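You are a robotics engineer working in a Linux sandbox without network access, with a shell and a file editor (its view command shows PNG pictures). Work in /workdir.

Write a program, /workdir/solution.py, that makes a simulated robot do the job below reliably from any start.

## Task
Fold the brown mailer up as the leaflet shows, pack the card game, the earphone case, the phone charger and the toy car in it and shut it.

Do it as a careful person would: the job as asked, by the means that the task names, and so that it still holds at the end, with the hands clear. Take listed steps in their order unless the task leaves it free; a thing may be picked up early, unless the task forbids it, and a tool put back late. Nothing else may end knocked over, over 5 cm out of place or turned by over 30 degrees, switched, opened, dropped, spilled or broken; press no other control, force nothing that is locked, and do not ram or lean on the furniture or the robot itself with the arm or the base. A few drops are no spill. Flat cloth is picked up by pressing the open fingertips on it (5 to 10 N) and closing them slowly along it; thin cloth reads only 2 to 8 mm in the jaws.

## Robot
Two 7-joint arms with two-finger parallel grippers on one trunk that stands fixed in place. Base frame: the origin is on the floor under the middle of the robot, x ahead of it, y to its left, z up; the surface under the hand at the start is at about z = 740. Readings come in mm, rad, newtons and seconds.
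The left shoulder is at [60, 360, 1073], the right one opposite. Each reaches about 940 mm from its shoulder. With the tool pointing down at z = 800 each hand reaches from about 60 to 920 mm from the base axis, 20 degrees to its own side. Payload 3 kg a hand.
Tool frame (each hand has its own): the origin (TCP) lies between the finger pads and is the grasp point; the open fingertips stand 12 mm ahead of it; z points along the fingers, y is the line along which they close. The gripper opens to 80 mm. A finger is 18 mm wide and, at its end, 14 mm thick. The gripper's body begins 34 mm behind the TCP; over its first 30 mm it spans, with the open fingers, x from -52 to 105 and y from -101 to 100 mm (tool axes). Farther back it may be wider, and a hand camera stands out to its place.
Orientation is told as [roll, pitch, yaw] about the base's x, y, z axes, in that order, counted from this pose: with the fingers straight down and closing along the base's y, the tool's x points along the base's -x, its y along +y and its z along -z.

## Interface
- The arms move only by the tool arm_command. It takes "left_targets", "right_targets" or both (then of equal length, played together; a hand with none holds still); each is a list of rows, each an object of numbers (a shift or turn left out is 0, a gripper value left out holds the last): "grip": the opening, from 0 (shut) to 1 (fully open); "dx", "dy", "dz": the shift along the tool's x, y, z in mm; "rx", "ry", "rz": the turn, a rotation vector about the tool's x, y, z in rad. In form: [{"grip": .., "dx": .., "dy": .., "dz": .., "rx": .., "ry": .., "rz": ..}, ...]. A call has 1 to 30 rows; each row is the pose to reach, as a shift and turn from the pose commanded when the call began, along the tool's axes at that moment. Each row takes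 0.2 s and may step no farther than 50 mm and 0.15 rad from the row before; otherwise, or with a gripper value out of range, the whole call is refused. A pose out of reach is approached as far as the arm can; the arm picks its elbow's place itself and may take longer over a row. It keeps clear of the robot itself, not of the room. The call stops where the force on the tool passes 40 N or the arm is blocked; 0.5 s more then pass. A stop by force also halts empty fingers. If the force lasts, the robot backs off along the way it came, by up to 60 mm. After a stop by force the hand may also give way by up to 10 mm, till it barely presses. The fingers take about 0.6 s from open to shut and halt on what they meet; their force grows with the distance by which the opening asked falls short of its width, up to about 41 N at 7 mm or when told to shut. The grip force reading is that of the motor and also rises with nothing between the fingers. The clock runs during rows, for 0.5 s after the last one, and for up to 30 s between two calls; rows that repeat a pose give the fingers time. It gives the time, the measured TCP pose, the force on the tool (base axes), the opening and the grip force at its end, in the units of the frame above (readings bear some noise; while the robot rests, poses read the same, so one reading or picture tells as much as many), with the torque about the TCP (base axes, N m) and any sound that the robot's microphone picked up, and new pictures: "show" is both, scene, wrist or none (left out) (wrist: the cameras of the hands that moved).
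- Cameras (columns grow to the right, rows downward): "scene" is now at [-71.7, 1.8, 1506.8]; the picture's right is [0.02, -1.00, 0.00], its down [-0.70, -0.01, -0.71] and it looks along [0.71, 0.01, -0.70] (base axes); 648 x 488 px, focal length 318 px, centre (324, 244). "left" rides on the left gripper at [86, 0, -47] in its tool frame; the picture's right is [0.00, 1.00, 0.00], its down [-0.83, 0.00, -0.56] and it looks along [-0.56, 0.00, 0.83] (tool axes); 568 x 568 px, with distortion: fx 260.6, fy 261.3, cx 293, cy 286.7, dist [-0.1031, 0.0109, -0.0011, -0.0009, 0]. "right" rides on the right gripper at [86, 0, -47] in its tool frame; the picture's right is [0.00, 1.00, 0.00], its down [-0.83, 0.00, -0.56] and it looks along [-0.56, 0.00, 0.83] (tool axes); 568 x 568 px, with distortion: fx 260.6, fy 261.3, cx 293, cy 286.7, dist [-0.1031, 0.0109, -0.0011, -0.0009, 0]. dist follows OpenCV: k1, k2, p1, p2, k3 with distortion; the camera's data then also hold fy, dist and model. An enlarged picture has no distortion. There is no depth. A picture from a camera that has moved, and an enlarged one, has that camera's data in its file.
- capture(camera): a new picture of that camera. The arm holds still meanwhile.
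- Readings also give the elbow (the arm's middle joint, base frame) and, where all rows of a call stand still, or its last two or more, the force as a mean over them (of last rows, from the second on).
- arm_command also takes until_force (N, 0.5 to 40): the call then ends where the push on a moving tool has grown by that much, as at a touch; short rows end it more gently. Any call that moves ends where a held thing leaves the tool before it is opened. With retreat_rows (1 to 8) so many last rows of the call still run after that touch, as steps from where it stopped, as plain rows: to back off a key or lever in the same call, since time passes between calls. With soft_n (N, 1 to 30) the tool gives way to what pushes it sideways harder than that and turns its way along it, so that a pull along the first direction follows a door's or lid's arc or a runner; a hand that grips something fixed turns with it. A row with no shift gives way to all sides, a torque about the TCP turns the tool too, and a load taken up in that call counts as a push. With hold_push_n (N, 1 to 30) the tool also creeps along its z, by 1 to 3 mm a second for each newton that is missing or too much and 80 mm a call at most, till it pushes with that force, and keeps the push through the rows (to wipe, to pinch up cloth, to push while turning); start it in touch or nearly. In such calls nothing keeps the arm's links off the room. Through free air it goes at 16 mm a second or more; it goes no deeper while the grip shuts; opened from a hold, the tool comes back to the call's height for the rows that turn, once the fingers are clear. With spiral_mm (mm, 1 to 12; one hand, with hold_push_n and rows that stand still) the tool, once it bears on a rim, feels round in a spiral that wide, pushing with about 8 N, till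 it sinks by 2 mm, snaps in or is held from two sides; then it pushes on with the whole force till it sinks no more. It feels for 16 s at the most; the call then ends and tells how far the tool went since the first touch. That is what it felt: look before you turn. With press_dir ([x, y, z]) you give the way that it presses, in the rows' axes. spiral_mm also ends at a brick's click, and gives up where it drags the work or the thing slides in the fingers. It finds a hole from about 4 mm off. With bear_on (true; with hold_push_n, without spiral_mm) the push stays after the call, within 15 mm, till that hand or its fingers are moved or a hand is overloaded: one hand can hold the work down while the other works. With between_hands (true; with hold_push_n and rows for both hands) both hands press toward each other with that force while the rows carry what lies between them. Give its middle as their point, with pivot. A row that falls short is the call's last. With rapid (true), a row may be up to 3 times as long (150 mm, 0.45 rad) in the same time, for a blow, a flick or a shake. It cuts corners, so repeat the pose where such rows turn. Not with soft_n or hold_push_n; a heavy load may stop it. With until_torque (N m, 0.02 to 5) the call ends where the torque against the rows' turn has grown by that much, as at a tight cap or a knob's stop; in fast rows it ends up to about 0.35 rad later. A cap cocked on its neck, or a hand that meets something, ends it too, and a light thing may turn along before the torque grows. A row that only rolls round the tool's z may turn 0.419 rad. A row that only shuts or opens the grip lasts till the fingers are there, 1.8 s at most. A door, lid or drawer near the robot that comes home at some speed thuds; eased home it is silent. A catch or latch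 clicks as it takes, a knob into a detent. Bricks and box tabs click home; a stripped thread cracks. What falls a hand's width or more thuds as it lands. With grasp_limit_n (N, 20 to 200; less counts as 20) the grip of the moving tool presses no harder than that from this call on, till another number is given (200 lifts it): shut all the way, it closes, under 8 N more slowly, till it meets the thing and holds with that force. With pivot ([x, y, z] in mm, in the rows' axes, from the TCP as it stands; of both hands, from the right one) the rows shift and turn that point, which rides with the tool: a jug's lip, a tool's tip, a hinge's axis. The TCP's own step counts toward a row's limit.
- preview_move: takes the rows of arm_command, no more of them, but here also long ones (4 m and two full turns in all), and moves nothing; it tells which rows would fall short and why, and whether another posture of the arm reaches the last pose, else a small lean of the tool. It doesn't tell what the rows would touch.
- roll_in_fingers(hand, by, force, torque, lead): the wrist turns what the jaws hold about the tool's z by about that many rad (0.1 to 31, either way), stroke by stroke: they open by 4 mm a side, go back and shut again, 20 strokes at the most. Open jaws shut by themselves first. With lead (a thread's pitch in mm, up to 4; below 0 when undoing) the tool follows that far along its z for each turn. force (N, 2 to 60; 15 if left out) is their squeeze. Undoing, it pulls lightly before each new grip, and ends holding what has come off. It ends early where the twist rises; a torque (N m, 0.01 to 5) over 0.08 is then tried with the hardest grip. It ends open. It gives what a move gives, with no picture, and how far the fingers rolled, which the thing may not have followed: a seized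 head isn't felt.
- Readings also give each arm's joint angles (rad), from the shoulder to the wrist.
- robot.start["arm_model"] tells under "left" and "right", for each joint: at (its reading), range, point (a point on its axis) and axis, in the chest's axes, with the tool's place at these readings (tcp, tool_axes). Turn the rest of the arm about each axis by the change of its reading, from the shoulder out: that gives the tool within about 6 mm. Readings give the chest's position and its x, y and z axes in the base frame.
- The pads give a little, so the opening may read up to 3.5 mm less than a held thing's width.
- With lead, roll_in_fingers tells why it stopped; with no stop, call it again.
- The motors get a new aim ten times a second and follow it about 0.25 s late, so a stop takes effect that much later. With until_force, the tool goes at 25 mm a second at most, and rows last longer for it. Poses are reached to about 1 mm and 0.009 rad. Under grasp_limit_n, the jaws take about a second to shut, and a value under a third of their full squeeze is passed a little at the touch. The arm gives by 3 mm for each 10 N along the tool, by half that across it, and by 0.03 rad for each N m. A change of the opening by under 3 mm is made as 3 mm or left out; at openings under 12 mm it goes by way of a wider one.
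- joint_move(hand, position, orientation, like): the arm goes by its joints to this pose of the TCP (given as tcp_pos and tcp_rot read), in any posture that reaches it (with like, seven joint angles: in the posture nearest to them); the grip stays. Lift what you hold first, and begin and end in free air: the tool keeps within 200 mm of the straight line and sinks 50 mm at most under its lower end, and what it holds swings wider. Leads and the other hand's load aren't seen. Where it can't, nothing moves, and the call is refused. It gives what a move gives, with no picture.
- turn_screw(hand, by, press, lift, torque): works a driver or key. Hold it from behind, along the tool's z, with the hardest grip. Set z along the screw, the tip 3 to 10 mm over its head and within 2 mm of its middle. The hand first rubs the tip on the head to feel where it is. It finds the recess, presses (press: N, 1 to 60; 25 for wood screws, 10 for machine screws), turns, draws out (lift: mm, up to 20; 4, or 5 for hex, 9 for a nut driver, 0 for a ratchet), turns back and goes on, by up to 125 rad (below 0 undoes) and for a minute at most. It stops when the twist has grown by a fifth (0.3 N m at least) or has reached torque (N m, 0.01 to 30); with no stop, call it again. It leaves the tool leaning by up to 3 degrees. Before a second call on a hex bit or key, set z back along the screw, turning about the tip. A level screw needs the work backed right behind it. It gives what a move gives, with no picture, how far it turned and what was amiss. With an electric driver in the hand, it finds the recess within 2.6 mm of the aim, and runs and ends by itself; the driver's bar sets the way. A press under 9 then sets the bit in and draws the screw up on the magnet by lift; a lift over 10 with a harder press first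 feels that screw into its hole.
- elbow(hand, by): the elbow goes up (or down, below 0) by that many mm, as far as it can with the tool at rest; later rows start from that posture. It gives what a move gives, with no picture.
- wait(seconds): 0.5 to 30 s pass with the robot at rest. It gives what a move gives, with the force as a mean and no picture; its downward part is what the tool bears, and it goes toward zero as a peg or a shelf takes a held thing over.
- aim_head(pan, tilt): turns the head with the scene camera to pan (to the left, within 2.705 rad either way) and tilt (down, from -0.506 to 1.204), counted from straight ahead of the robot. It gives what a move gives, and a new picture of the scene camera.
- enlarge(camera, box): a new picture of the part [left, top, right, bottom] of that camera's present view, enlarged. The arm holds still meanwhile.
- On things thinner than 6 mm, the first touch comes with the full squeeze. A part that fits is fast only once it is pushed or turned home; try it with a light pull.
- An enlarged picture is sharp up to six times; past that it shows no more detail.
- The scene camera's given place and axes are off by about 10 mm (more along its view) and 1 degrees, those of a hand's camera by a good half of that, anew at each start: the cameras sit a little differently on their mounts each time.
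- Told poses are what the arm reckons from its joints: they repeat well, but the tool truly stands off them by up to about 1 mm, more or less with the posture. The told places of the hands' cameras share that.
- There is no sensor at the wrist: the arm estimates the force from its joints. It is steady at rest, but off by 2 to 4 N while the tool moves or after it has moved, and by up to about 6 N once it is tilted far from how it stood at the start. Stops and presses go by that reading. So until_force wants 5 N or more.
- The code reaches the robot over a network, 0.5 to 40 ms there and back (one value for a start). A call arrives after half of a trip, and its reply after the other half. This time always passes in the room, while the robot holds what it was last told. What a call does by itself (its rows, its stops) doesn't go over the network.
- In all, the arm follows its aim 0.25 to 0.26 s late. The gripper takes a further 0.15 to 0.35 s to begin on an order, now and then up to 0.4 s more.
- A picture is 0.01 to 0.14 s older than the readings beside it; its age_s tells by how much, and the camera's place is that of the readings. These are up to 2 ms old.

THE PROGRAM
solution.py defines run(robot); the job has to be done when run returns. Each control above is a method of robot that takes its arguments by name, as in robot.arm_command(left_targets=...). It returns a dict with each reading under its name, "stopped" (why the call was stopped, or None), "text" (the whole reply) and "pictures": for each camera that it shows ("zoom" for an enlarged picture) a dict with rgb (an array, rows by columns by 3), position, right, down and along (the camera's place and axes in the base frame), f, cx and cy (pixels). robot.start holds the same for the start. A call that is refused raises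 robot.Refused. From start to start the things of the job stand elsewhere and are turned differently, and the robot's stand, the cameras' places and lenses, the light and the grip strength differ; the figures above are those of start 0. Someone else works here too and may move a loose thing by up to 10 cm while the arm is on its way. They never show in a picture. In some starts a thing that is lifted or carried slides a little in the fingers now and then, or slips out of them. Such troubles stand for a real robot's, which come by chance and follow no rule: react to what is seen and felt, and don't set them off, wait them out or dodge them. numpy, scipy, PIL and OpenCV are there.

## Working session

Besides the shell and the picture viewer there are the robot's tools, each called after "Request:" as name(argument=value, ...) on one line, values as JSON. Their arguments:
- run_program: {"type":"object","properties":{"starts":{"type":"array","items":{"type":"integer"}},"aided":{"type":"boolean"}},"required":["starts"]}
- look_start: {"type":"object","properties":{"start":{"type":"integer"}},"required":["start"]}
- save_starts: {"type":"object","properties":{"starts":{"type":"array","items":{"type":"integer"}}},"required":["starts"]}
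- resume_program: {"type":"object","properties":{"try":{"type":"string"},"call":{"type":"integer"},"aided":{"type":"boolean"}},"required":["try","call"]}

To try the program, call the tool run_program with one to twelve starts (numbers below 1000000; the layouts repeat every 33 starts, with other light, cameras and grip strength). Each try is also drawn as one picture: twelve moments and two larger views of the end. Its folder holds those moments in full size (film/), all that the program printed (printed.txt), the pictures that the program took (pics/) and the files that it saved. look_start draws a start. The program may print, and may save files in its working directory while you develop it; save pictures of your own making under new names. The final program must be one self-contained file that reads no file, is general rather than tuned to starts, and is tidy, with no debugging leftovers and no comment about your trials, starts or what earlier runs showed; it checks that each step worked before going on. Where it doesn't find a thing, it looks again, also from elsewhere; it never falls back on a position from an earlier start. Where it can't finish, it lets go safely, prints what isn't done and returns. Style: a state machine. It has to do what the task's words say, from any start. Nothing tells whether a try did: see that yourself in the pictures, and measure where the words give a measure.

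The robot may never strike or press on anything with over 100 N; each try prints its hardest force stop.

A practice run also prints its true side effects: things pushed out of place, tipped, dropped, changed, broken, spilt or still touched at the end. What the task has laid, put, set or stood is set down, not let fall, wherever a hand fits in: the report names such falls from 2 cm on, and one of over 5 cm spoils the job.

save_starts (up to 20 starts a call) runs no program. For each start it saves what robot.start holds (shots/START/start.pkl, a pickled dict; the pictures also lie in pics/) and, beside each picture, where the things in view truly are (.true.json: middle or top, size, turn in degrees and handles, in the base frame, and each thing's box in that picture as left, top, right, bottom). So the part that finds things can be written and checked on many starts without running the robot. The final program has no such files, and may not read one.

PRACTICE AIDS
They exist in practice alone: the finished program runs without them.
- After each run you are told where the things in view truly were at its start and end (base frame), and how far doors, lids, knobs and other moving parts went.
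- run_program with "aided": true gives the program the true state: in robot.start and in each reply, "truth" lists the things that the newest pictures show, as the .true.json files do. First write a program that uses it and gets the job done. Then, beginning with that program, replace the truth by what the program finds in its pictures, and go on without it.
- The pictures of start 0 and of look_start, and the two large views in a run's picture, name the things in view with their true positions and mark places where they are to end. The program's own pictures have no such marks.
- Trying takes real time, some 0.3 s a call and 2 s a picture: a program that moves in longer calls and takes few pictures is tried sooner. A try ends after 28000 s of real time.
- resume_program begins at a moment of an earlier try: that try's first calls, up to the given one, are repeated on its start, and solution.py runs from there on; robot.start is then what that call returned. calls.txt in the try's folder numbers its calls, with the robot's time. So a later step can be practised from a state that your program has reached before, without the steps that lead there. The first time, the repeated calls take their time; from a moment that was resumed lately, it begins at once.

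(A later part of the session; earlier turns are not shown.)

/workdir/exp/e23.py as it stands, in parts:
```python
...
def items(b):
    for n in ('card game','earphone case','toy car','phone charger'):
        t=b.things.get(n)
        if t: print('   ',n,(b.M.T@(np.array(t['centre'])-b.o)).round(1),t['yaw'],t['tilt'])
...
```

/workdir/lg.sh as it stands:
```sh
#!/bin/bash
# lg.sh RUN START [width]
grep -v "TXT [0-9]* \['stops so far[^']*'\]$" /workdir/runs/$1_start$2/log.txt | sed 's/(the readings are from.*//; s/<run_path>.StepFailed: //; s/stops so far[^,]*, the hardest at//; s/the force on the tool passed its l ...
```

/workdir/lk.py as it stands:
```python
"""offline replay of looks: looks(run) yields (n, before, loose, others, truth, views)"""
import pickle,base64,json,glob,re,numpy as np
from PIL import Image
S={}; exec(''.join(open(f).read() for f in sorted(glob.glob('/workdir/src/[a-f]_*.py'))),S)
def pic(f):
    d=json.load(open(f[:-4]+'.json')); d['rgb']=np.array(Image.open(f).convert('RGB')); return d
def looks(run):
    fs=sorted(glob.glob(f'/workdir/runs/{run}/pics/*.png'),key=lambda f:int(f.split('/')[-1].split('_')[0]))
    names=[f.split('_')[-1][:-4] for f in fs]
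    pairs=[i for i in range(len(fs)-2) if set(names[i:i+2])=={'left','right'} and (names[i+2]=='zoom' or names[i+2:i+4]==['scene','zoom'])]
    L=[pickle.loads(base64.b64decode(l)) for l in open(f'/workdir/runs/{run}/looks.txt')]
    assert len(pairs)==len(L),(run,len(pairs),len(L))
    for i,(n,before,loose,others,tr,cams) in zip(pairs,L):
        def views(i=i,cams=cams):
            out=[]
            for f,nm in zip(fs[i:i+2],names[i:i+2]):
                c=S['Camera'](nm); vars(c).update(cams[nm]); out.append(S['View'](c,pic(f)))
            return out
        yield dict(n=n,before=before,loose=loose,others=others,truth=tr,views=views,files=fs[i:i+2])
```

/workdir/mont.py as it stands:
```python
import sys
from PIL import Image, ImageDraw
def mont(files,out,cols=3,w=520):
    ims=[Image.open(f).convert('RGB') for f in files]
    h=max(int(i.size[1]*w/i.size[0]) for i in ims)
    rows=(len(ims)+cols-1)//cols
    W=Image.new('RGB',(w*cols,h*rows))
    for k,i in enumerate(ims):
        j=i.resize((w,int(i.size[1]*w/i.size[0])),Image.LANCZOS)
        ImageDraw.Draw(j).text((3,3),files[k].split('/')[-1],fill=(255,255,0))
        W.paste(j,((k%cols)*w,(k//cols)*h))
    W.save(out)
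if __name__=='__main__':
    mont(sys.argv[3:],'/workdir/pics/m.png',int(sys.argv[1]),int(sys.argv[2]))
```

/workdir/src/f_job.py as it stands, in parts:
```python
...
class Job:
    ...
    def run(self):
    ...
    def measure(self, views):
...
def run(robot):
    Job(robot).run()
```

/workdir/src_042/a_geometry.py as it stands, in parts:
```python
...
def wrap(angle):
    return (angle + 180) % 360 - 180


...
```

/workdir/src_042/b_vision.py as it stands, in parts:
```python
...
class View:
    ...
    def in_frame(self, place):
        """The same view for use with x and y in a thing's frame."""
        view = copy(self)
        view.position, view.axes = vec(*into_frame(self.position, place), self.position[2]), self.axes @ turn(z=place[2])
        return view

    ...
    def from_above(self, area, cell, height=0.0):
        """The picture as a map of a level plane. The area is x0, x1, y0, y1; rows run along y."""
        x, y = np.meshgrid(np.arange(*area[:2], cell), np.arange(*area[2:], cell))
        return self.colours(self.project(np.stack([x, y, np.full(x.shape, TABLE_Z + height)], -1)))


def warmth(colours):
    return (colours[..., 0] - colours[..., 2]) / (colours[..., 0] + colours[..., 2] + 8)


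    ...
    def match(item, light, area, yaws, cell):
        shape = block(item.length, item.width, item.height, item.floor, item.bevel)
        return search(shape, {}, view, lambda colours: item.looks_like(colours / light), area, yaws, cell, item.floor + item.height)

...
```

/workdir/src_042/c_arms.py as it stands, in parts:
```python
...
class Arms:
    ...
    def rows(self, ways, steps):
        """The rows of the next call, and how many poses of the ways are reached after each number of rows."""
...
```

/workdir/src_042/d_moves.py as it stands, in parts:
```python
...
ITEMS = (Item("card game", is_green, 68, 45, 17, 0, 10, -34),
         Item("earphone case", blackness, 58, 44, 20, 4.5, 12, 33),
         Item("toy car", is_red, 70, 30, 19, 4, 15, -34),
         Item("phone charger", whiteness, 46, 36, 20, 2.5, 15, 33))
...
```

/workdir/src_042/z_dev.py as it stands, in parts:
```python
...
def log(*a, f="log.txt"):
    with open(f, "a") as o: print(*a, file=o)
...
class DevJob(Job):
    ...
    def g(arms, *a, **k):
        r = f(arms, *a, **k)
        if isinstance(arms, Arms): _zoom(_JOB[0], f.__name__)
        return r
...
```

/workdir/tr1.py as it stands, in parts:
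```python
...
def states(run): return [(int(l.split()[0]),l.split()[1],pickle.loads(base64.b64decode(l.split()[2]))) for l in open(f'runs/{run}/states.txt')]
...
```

```bash
cd /workdir; ./lg.sh 043 7 170 | sed -n '/^PACK/,$p' | head -24; echo; ./lg.sh 043 42 170 | sed -n '/^PACK 1/,$p' | head -14; echo;  ./lg.sh 043 40 170 | sed -n '/lower_lid/,$p' | head -12; echo; ./lg.sh 043 17 170 | sed -n '/^PACK/,/^PACK 2/p' | grep -v "toy car\|charger"
```

```text
PACK  #123 t246
    station [590.8 330.  -90. ] tray [793.4  25.6  75.7]
    look #134 t265 ok 0.89 cpu0.1 back=86 lid=-11 x=592 y=330 yaw=-91 | ERR 1.5 0.5 0.3 
    spot #137 card game [753.8  81.  160. ] ([753.0, 79.0, 753.0], 71.0, 0) ERR [-0.1 -2.2] -1
    spot #137 earphone case [762.3  15.1 158. ] ([761.0, 15.0, 755.0], 162.0, 0) ERR [-1.2 -0.5] -4
    spot #137 toy car [852.9  55.1 172. ] ([852.0, 53.0, 754.0], 172.0, 0) ERR [-0.6 -2.2] 0
    spot #137 phone charger [839.6 -31.4 156. ] ([827.0, -27.0, 755.0], 156.0, 0) ERR [-13.3  -1.1] 0
    spot #139 card game [750.9  80.6 160. ] ([753.0, 79.0, 753.0], 71.0, 0) ERR [ 2.5 -0.9] -1
    FAILED a finger came down on the card game or its neighbour
    failed #144 t281 g79/80 lid=-11 x=592 y=330 yaw=-91
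    look #151 t289 ok 0.88 cpu0.1 lid=-11 x=592 y=330 yaw=-91 | ERR 1.2 0.3 0.4 
PACK  #151 t289
    look #156 t297 ok 0.71 cpu2.6 lid=-11 x=592 y=330 yaw=-91 | ERR -0.7 1.8 0.5 
    spot #156 card game None ([251.0, 164.0, 753.0], 162, 0)
    spot #158 card game [753.8  81.  160. ] ([753.0, 79.0, 753.0], 71.0, 0) ERR [-0.1 -2.2] -1
    spot #158 earphone case [763.8  13.6 158. ] ([762.0, 14.0, 755.0], 161.0, 0) ERR [-1.8 -0.2] -3
    spot #158 toy car [852.9  55.1 172. ] ([852.0, 53.0, 754.0], 172.0, 0) ERR [-0.6 -2.2] 0
    spot #158 phone charger [839.6 -30.6 156. ] ([827.0, -27.0, 755.0], 156.0, 0) ERR [-12.9  -1.9] 0
    spot #160 card game [752.5  79.8 160. ] ([753.0, 79.0, 753.0], 71.0, 0) ERR [ 0.8 -0.6] -1
    FAILED a finger came down on the card game or its neighbour
    failed #165 t312 g79/80 lid=-11 x=592 y=330 yaw=-91
    look #172 t320 ok 0.90 cpu0.1 lid=-11 x=592 y=330 yaw=-91 | ERR 1.5 0.4 0.4 
PACK  #172 t320
    look #177 t328 ok 0.89 cpu0.1 lid=-11 x=592 y=330 yaw=-91 | ERR -0.8 1.4 0.5 

PACK 1 #152 t295
    spot #155 earphone case [ 691.7 -127.5  166. ] ([691.0, -126.0, 755.0], 167.0, 0) ERR [-1.1  1.3] -1
    look #165 t314 ok 0.92 cpu0.1 lid=-12 x=581 y=200 yaw=-90 | ERR -0.5 -1.0 0.2 
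    spot #165 earphone case None ([32.0, 1.0, 753.0], -89, 0)
    FAILED the earphone case is not to be seen in the box
    failed #166 t314 g80/53 lid=-12 x=581 y=200 yaw=-90
    look #173 t323 ok 0.99 cpu0.1 lid=-12 x=581 y=200 yaw=-90 | ERR -0.2 0.3 0.2 
PACK 1 #173 t323
    look #178 t329 ok 0.92 cpu0.1 lid=-12 x=581 y=200 yaw=-90 | ERR -0.2 -0.7 0.2 
    spot #178 earphone case None ([32.0, 1.0, 753.0], -89, 0)
    spot #180 earphone case None ([582.0, 167.0, 753.0], -179.0, 0)
    spot #180 toy car [804.6 -63.8  -4. ] ([803.0, -64.0, 754.0], 177.0, 0) ERR [-1.6 -0.2] -1
    spot #180 phone charger [ 798.8 -150.4  160. ] ([786.0, -146.0, 755.0], 161.0, 0) ERR [-13.6   0. ] -1
    spot #182 earphone case None ([582.0, 167.0, 753.0], -179.0, 0)

    lower_lid #260 t489 g70/64 Lwi=103 lid=91 Rwi=102 tuck=88 x=589 y=118 yaw=-89
    look #265 t494 ok 0.80 cpu0.5 Lwi=103 lid=91 Rwi=101 tuck=88 x=589 y=118 yaw=-89 | ERR 1.2 -0.5 0.9 front=4 lid=-72 tuck=-33
PRESS 4 #265 t494
    FAILED the lid does not stay shut
    failed #266 t494 g80/80 Lwi=103 lid=91 Rwi=101 tuck=88 x=589 y=118 yaw=-89
    look #273 t499 ok 0.78 cpu0.1 Lwi=103 lid=91 Rwi=101 tuck=88 x=589 y=118 yaw=-89 | ERR 1.3 -1.0 1.0 front=4 lid=-72 tuck=-33
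WINGS 4 #273 t499
    station [593.1 120.  -90. ] tray [793.7  27.6  75.8]
SHUT 4 #273 t499
    clamp_wings #276 t507 g0/0 Lwi=103 lid=91 Rwi=101 tuck=88 x=589 y=118 yaw=-89
    FAILED a wing does not fold flat
    failed #278 t511 g62/62 Lwi=103 lid=91 Rwi=101 tuck=88 x=589 y=118 yaw=-89

PACK  #137 t276
    station [555.4 222.9 -86. ] tray [ 731.8 -179.     9.3]
    spot #140 card game [ 702.2 -238.5   94. ] ([701.0, -237.0, 753.0], -176.0, 0) ERR [1.6 1. ] 0
    spot #140 earphone case [ 783.8 -223.6   86. ] ([780.0, -222.0, 755.0], -85.0, 0) ERR [2.  3.6] -9
    spot #142 card game [ 700.9 -236.4   94. ] ([701.0, -237.0, 753.0], -176.0, 0) ERR [-0.6 -0.1] 0
      TXT 147 ['stopped in row 19 (right hand): the held thing left the tool; the commanded pose is now the measured one']
    look #154 t314 ok 0.96 cpu0.1 lid=-11 Rwi=6 x=555 y=223 yaw=-86 | ERR -0.9 -0.6 0.0 Linwa=7 Lto=-6
    spot #154 card game None ([398.0, 24.0, 757.0], 179, 14)
    FAILED the card game is not to be seen in the box
    failed #155 t314 g80/10 lid=-11 Rwi=6 x=555 y=223 yaw=-86
    look #162 t322 ok 0.99 cpu0.1 lid=-11 Rwi=6 x=555 y=223 yaw=-86 | ERR 0.2 -0.1 0.1 Linwa=7 Lto=-6
PACK  #162 t322
    look #167 t328 ok 0.85 cpu0.1 lid=-11 Rwi=6 x=555 y=223 yaw=-86 | ERR -0.6 -0.3 0.0 Linwa=7 Lto=-6
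    spot #167 card game None ([398.0, 24.0, 757.0], 179, 14)
    spot #169 card game None ([606.0, -173.0, 757.0], 93.0, 14)
    spot #169 earphone case [ 783.  -223.6   86. ] ([780.0, -222.0, 755.0], -85.0, 0) ERR [1.9 2.8] -9
    spot #171 card game None ([606.0, -173.0, 757.0], 93.0, 14)
    spot #171 earphone case None ([780.0, -222.0, 755.0], -85.0, 0)
    spot #173 card game [ 604.7 -172.8    4. ] ([606.0, -173.0, 757.0], 93.0, 14) ERR [ 1.3 -0.2] 1
    spot #173 earphone case [ 783.  -223.6   86. ] ([780.0, -222.0, 755.0], -85.0, 0) ERR [1.9 2.8] -9
    spot #175 card game [ 608.7 -171.6    8. ] ([606.0, -173.0, 757.0], 93.0, 14) ERR [-2.7 -1.2] 5
    look #185 t355 ok 0.89 cpu0.1 lid=-11 Rwi=6 x=555 y=223 yaw=-86 | ERR -1.2 -0.1 -0.0 Linwa=7 Lto=-6
    spot #185 card game [-32.8  -2.1  86. ] ([-33.0, 1.0, 751.0], 177, 0) ERR [3.1 0.4] -1
PACK 1 #186 t358
    spot #189 earphone case [ 779.3 -221.6  100. ] ([780.0, -222.0, 755.0], -85.0, 0) ERR [-0.4 -0.7] 5
      TXT 193 ['stopped in row 3 (right hand): the held thing left the tool; the commanded pose is now the measured one']
    FAILED the earphone case is not between the fingers
    failed #195 t370 g80/4 lid=-11 Rwi=6 x=555 y=223 yaw=-86
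    look #202 t378 ok 0.99 cpu0.1 lid=-11 Rwi=6 x=555 y=223 yaw=-86 | ERR 0.1 0.1 0.1 Linwa=7 Lto=-6
PACK 1 #202 t378
    look #207 t383 ok 0.88 cpu0.1 lid=-11 Rwi=6 x=555 y=223 yaw=-86 | ERR -0.1 -0.9 0.1 Linwa=7 Lto=-6
    spot #207 earphone case None ([459.0, 193.0, 755.0], 4, 0)
    spot #209 earphone case [ 783.8 -222.7   88. ] ([780.0, -222.0, 755.0], -82.0, 0) ERR [1.3 3.6] -10
    spot #211 earphone case [ 779.2 -219.9  104. ] ([780.0, -222.0, 755.0], -82.0, 0) ERR [-2.2 -0.6] 6
    look #222 t411 ok 0.97 cpu0.1 lid=-11 Rwi=6 x=555 y=223 yaw=-86 | ERR -0.6 -0.5 0.1 Linwa=7 Lto=-6
    spot #222 earphone case [34.7 -2.1 80. ] ([34.0, 1.0, 753.0], 265, 0) ERR [3. 1.] -5
PACK 2 #223 t413
PACK 3 #237 t438
    look #250 t461 ok 0.97 cpu0.1 lid=-11 Rwi=6 x=555 y=223 yaw=-86 | ERR -0.2 -0.6 0.1 Linwa=7 Lto=-6
    look #256 t467 ok 0.99 cpu0.1 lid=-11 Rwi=6 x=555 y=223 yaw=-86 | ERR 0.4 0.0 0.1 Linwa=7 Lto=-6
WINGS 4 #256 t467
    station [565. 100. -90.] tray [ 731.8 -179.     9.3]
    look #267 t484 ok 0.97 cpu0.1 lid=-11 Rwi=6 x=566 y=106 yaw=-90 | ERR 0.3 0.0 0.1 Linwa=7 Lto=-6
      TXT 270 ['stopped in row 11 (left hand): the held thing left the tool; the commanded pose is now the measured one']
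    fork_wings #273 t495 g36/36 Lwi=18 lid=-11 Rwi=23 x=564 y=107 yaw=-88
    look #278 t498 ok 0.98 cpu0.1 Lwi=18 lid=-5 Rwi=23 x=564 y=107 yaw=-88 | ERR 0.4 -0.0 -0.5 Linwa=7 Lto=-6
    push_wings #282 t509 g0/0 Lwi=59 lid=-5 Rwi=60 x=563 y=106 yaw=-88
    look #287 t512 ok 0.97 cpu0.1 Lwi=59 lid=-7 Rwi=60 x=563 y=106 yaw=-88 | ERR 0.4 -0.5 -0.5 Linwa=7 Lto=-6
SHUT 4 #287 t512
    clamp_wings #290 t520 g6/7 Lwi=172 lid=-7 Rwi=172 x=563 y=103 yaw=-88
    fold_tuck #297 t538 g62/38 Lwi=103 lid=5 Rwi=102 tuck=104 x=567 y=105 yaw=-90
    lower_lid #302 t552 g70/64 Lwi=103 lid=91 Rwi=102 tuck=88 x=561 y=106 yaw=-88
    look #307 t557 ok 0.98 cpu0.5 Lwi=103 lid=91 Rwi=101 tuck=88 x=561 y=106 yaw=-88 | ERR 0.3 -0.4 -0.4 Linwa=7 Lto=-6
PRESS 4 #307 t557
```

```bash
cd /workdir && cat >> lk.py <<'E'
def pic_at(run,n,name=None):
    """file of the picture taken at call n (dev numbering)"""
    fs=sorted(glob.glob(f'/workdir/runs/{run}/pics/*.png'),key=lambda f:int(f.split('/')[-1].split('_')[0]))
    return [f for f in fs if abs(int(f.split('/')[-1].split('_')[0])-n)<=4 and (name is None or name in f)]
E
python - <<'E'
from lk import *
print(pic_at('043_start42',165)); print(pic_at('043_start40',265)); print(pic_at('043_start7',139)); print(pic_at('043_start17',154))
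E
```

```text
['/workdir/runs/043_start42/pics/163_left.png', '/workdir/runs/043_start42/pics/164_right.png', '/workdir/runs/043_start42/pics/165_zoom.png', '/workdir/runs/043_start42/pics/169_right.png']
['/workdir/runs/043_start40/pics/261_zoom.png', '/workdir/runs/043_start40/pics/267_zoom.png']
['/workdir/runs/043_start7/pics/139_zoom.png', '/workdir/runs/043_start7/pics/141_zoom.png']
['/workdir/runs/043_start17/pics/152_zoom.png', '/workdir/runs/043_start17/pics/158_zoom.png']
```

```bash
cd /workdir && python - <<'E'
from lk import *
import subprocess
def L(run,n): return [l for l in looks(run) if l['n']==n][0]['files']
a=L('043_start42',165); b=L('043_start40',265); c=L('043_start17',154)
print(a,b,c)
import glob
d=[f for f in sorted(glob.glob('runs/043_start7/pics/1[3-4]*_left.png'))]; print(d)
subprocess.run(['python','mont.py','3','520',a[0],b[0],b[1],c[0],d[1],d[2]])
E
```

```text
['/workdir/runs/043_start42/pics/195_right.png', '/workdir/runs/043_start42/pics/196_left.png'] ['/workdir/runs/043_start40/pics/303_left.png', '/workdir/runs/043_start40/pics/304_right.png'] ['/workdir/runs/043_start17/pics/183_right.png', '/workdir/runs/043_start17/pics/184_left.png']
['runs/043_start7/pics/147_left.png']Traceback (most recent call last):
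  File "<stdin>", line 8, in <module>
IndexError: list index out of range
```

View /workdir/pics/m.png

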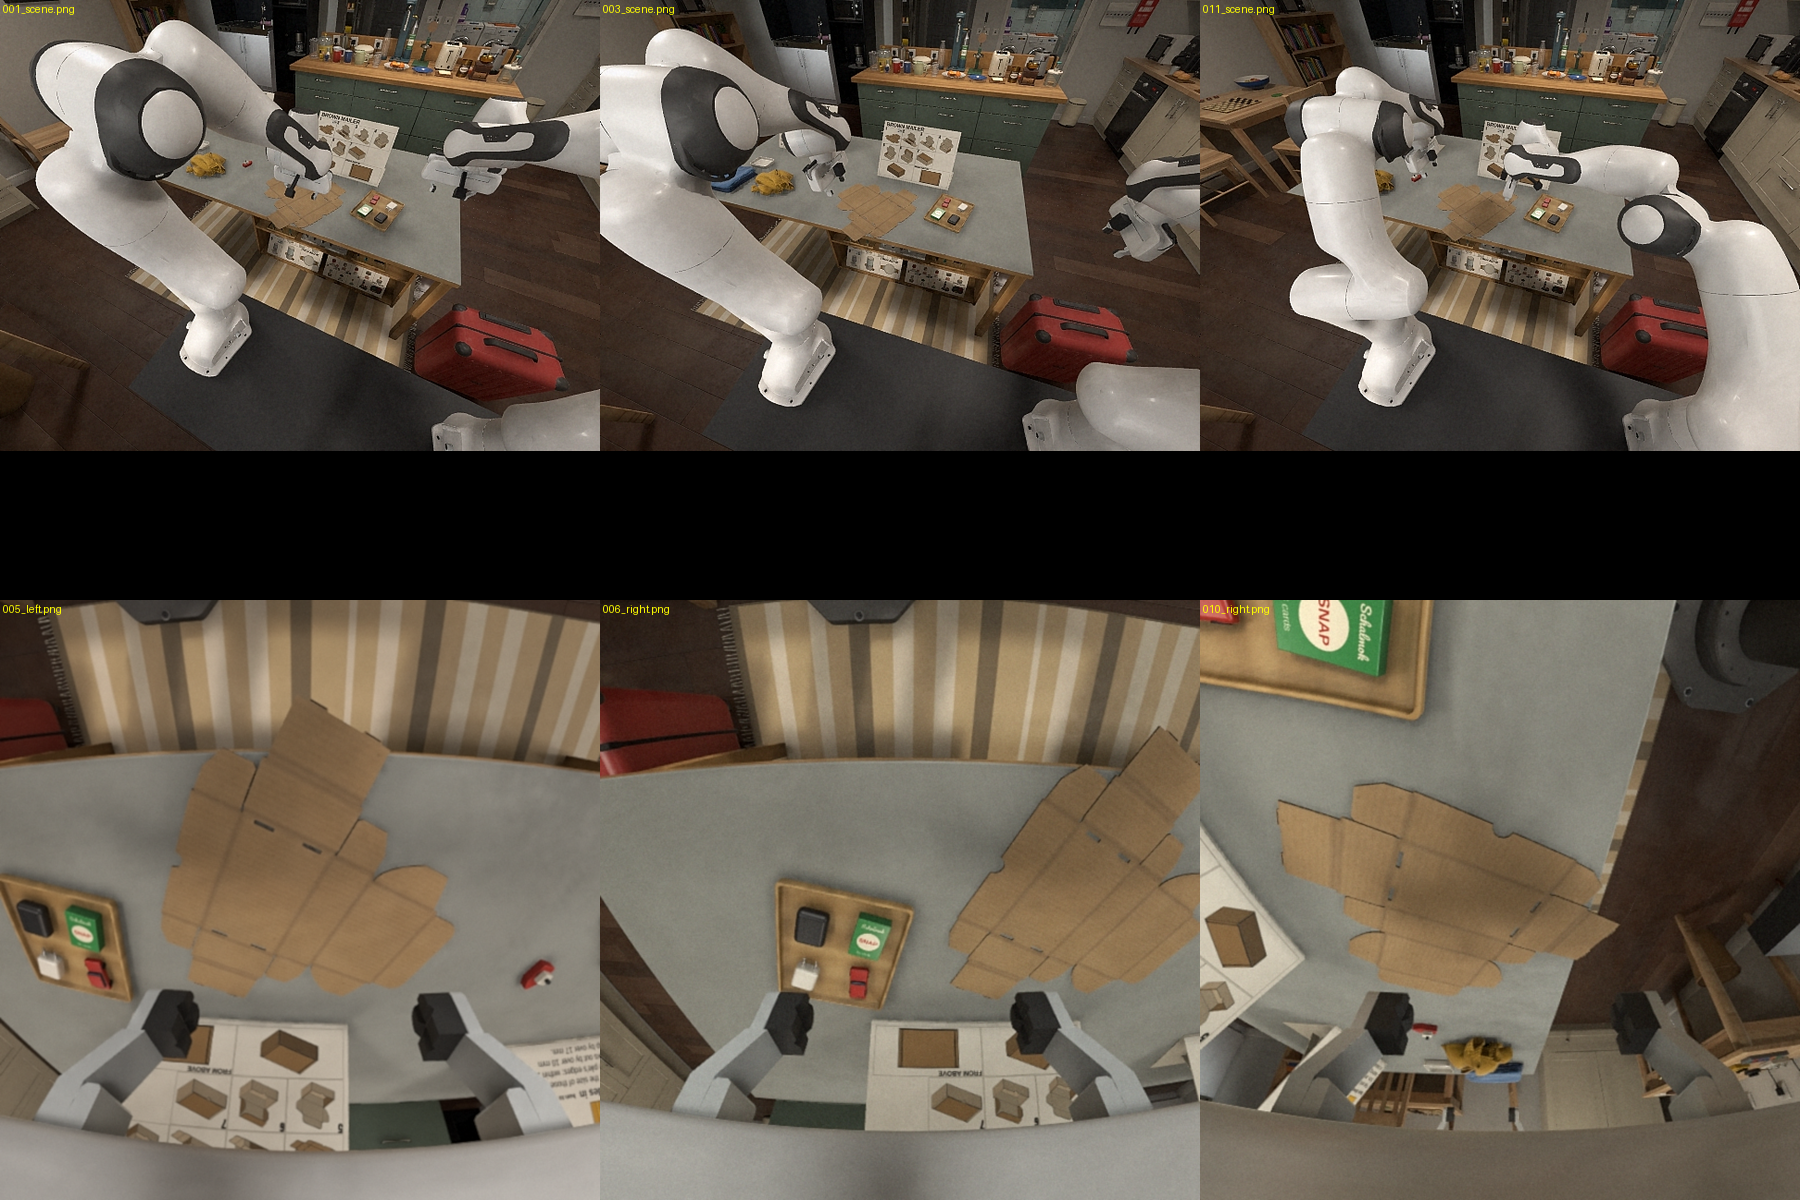

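```bash
cd /workdir && ls runs/043_start7/pics/16*; python mont.py 3 480 runs/043_start42/pics/195_right.png runs/043_start40/pics/303_left.png runs/043_start40/pics/304_right.png runs/043_start17/pics/183_right.png $(ls runs/043_start7/pics/16*_left.png | sed -n 2,3p)
```

```text
runs/043_start7/pics/160_right.json
runs/043_start7/pics/160_right.png
runs/043_start7/pics/161_zoom.json
runs/043_start7/pics/161_zoom.png
runs/043_start7/pics/165_left.json
runs/043_start7/pics/165_left.png
runs/043_start7/pics/167_left.json
runs/043_start7/pics/167_left.png
```

View /workdir/pics/m.png

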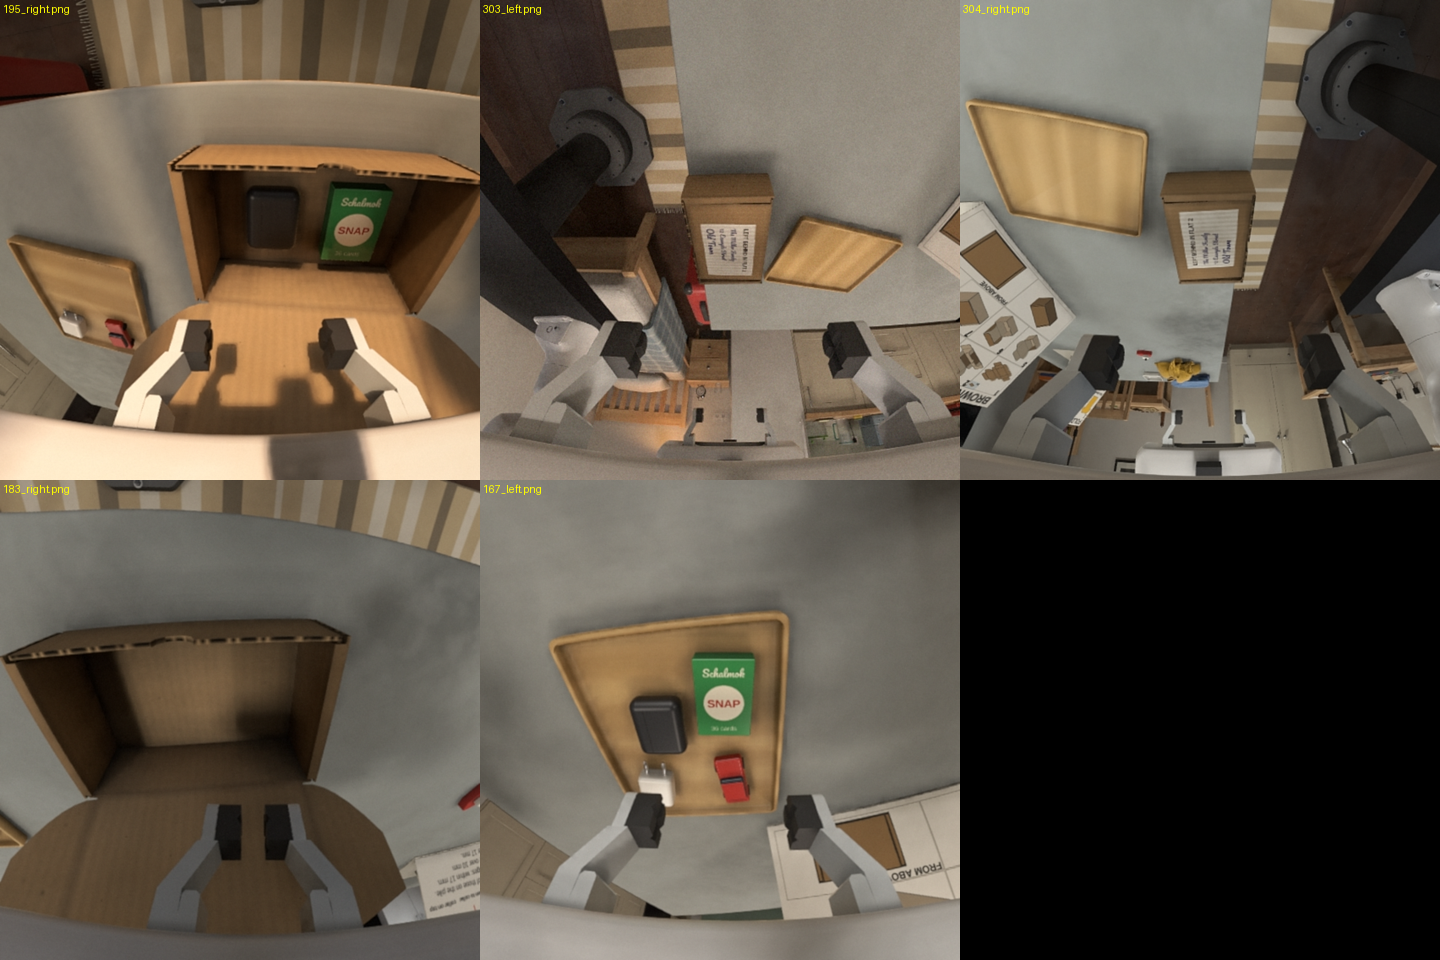

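```bash
cd /workdir && cat > ev.py <<'E'
"""replays all looks with the present source"""
import sys,glob,pickle,numpy as np,os
from multiprocessing import Pool
from lk import *
def one(run):
    out=[]
    try: L=list(looks(run))
    except AssertionError as e: return [(run,-1,None,None,None)]
    for l in L:
        J=S['Job'].__new__(S['Job']); J.mailer=dict(l['before']); J.loose=l['loose']; J.other_shapes=l['others']; J.arms=type('A',(),{})()
        ok=J.measure(l['views']())
        out.append((run,l['n'],ok,J.mailer,l['truth']))
    return out
if __name__=='__main__':
    runs=[r[5:] for r in sorted(glob.glob('runs/04[2-9]_start*')+glob.glob('runs/05*_start*')) if os.path.exists(r+'/looks.txt')]
    R=sum(Pool(2).map(one,runs),[]); wrap=S['wrap']; bad=0; n=0; E=[]
    for run,k,ok,m,tr in R:
        if k<0: print(run,'skipped'); continue
        if not tr or (run,k>185)==('042_start7',True) or (run=='043_start40' and k>270): continue
        e={a:wrap(m.get(a,0)-tr[a]) for a in('x','y','yaw','front','back','lid') if a in tr}; n+=1; E.append([e.get(a,0) for a in('x','y','yaw','front','back','lid')])
        if not ok or max(abs(e.get(a,0)) for a in('x','y','yaw'))>3 or max(abs(e.get(a,0)) for a in('front','back','lid'))>8:
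            bad+=1; print(run,k,ok,{a:round(float(v),1) for a,v in e.items() if abs(v)>3})
    print(n,'looks',bad,'bad; rms',np.sqrt((np.array(E)**2).mean(0)).round(2))
E
time OMP_NUM_THREADS=1 python ev.py
```

```text
042_start10 36 True {'front': -18.5}
043_start40 265 True {'front': 4.3, 'lid': -71.8}
455 looks 2 bad; rms [0.73 0.6  0.35 1.67 1.28 3.6 ]
real	1m45.817s
user	2m47.069s
sys	0m9.508s
```

```bash
cd /workdir && cat > sp.py <<'E'
"""dataset of spot calls: spots() -> dicts with run,n,name,found,truth,view(),inbox,box"""
import re,glob,pickle,base64,ast,numpy as np
from lk import S,pic
def files(run):
    fs=sorted([f for f in glob.glob(f'/workdir/runs/{run}/pics/*.png') if not f.split('/')[-1].startswith('000_')],key=lambda f:int(f.split('/')[-1].split('_')[0]))
    calls=[int(l.split()[0]) for l in open(f'/workdir/runs/{run}/calls.txt') if l.split()[3] in('capture','enlarge','aim_head')]
    assert len(fs)==len(calls),(run,len(fs),len(calls))
    return dict(zip(calls,fs))
def spots(run):
    F=files(run); sts=[pickle.loads(base64.b64decode(l.split()[2])) for l in open(f'/workdir/runs/{run}/states.txt')]; cams=sts[-1][2]; tray=sts[-1][1]['tray']
    last=None; box=None; packed=0
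    for l in open(f'/workdir/runs/{run}/log.txt'):
        m=re.match(r'PACK (\d)? ?#',l)
        if m: packed=int(m.group(1) or 0)
        m=re.match(r'\s+look #(\d+).* x=(\S+) y=(\S+) yaw=(\S+) \| ERR (\S+) (\S+) (\S+)',l)
        if m: last=int(m.group(1)); g=np.array(m.groups()[1:],float); box=g[:3]+g[3:]
        m=re.match(r'\s+spot #(\d+) (card game|earphone case|toy car|phone charger) (None|\[.*?\]) (?:SIDE )?(\(.*?\)|None)',l)
        if not m: continue
        n=int(m.group(1)); inbox=n==last; f=F[n-2 if inbox else n]; nm=f.split('_')[-1][:-4]
        def view(f=f,nm=nm):
            c=S['Camera'](nm); vars(c).update(cams[nm]); return S['View'](c,pic(f))
        yield dict(run=run,n=n,name=m.group(2),found=None if m.group(3)=='None' else np.array(m.group(3)[1:-1].split(),float),truth=ast.literal_eval(m.group(4)),view=view,inbox=inbox,box=box,file=f,tray=tray,packed=packed)
RUNS=[r.split('/')[-1] for r in sorted(glob.glob('/workdir/runs/04[02-9]_start*')+glob.glob('/workdir/runs/05*_start*'))]
E
python - <<'E'
from sp import *
globals().update(S)
np.set_printoptions(precision=0,suppress=True,linewidth=200)
I={i.name:i for i in ITEMS}; rows={}
for run in RUNS:
  for s in spots(run):
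    if not s['inbox'] or abs(s['truth'][0][0])>80 or abs(s['truth'][0][1])>50: continue
    v=s['view']().in_frame(s['box']); c=v.from_above((-80,80,-30,50),4).reshape(-1,3); card=np.median(c[warmth(c)>np.percentile(warmth(c),50)],0)
    x,y,z=s['truth'][0]; it=v.from_above((x-12,x+12,y-14,y+14),2,z-740+9).reshape(-1,3)
    if s['name']=='card game': it=v.from_above((x-18,x+18,y-30,y+30),2,z-740+9).reshape(-1,3); it=it[it[:,1]/it[:,0].clip(1)>np.median(it[:,1]/it[:,0].clip(1))]
    rows.setdefault(s['name'],[]).append((run,card,np.median(it,0),s['found'] is not None))
for k,r in rows.items():
    card=np.array([x[1] for x in r]); it=np.array([x[2] for x in r]); rel=it/card*np.median(card,0)/0.6
    q=lambda a:np.percentile(a,[0,10,50,90,100])
    print(k,len(r),'missed',[x[0] for x in r if not x[3]]); print('  card',np.median(card,0),'warmth',q(100*warmth(card)),'bright',q(card.mean(1)))
    print('  item/0.6',np.median(it,0)/0.6,'warmth',q(100*warmth(it/0.6)),'max',q(it.max(1)/0.6),'min',q(it.min(1)/0.6),'g/r',q(100*it[:,1]/it[:,0]))
    print('  rel     ',np.median(rel,0),'warmth',q(100*warmth(rel)),'max',q(rel.max(1)),'min',q(rel.min(1)),'g/r',q(100*rel[:,1]/rel[:,0]))
E
```

```text
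card game 33 missed []
  card [60. 48. 36.] warmth [22. 22. 24. 27. 33.] bright [30. 35. 48. 61. 69.]
  item/0.6 [44. 93. 51.] warmth [-11.  -8.  -6.  -3.  10.] max [ 68.  77.  93. 109. 116.] min [32. 37. 44. 53. 59.] g/r [152. 196. 208. 216. 221.]
  rel      [42. 90. 50.] warmth [-12. -10.  -7.  -4.   4.] max [ 70.  75.  90. 125. 153.] min [33. 36. 42. 60. 82.] g/r [148. 197. 210. 220. 229.]
earphone case 36 missed ['043_start42', '043_start42', '043_start42', '043_start42', '043_start42']
  card [29. 21. 13.] warmth [21. 23. 26. 38. 42.] bright [15. 17. 22. 29. 39.]
  item/0.6 [41. 38. 36.] warmth [-2.  0.  3. 16. 20.] max [27. 33. 41. 51. 55.] min [23. 30. 36. 42. 48.] g/r [79. 83. 94. 96. 99.]
  rel      [43. 37. 34.] warmth [ 3.  6. 10. 13. 15.] max [30. 33. 43. 50. 53.] min [22. 25. 34. 42. 44.] g/r [80. 83. 88. 90. 93.]
toy car 31 missed []
  card [36. 18. 13.] warmth [32. 37. 41. 45. 45.] bright [18. 20. 23. 27. 36.]
  item/0.6 [129.  31.  24.] warmth [61. 63. 66. 69. 73.] max [ 88. 111. 129. 149. 173.] min [14. 19. 24. 29. 36.] g/r [19. 22. 24. 26. 26.]
  rel      [125.  30.  23.] warmth [57. 60. 64. 70. 70.] max [ 80. 100. 125. 149. 162.] min [19. 20. 23. 26. 33.] g/r [20. 20. 25. 29. 30.]
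phone charger 31 missed []
  card [22. 13.  8.] warmth [31. 32. 36. 42. 48.] bright [ 8. 10. 14. 21. 26.]
  item/0.6 [192. 180. 175.] warmth [-2.  0.  3.  8. 12.] max [118. 125. 192. 232. 306.] min [111. 119. 175. 219. 258.] g/r [ 90.  90.  96.  98. 100.]
  rel      [182. 165. 156.] warmth [-12.  -2.   7.  13.  17.] max [138. 141. 186. 283. 307.] min [ 96. 119. 152. 235. 286.] g/r [ 81.  84.  92. 108. 122.]
```

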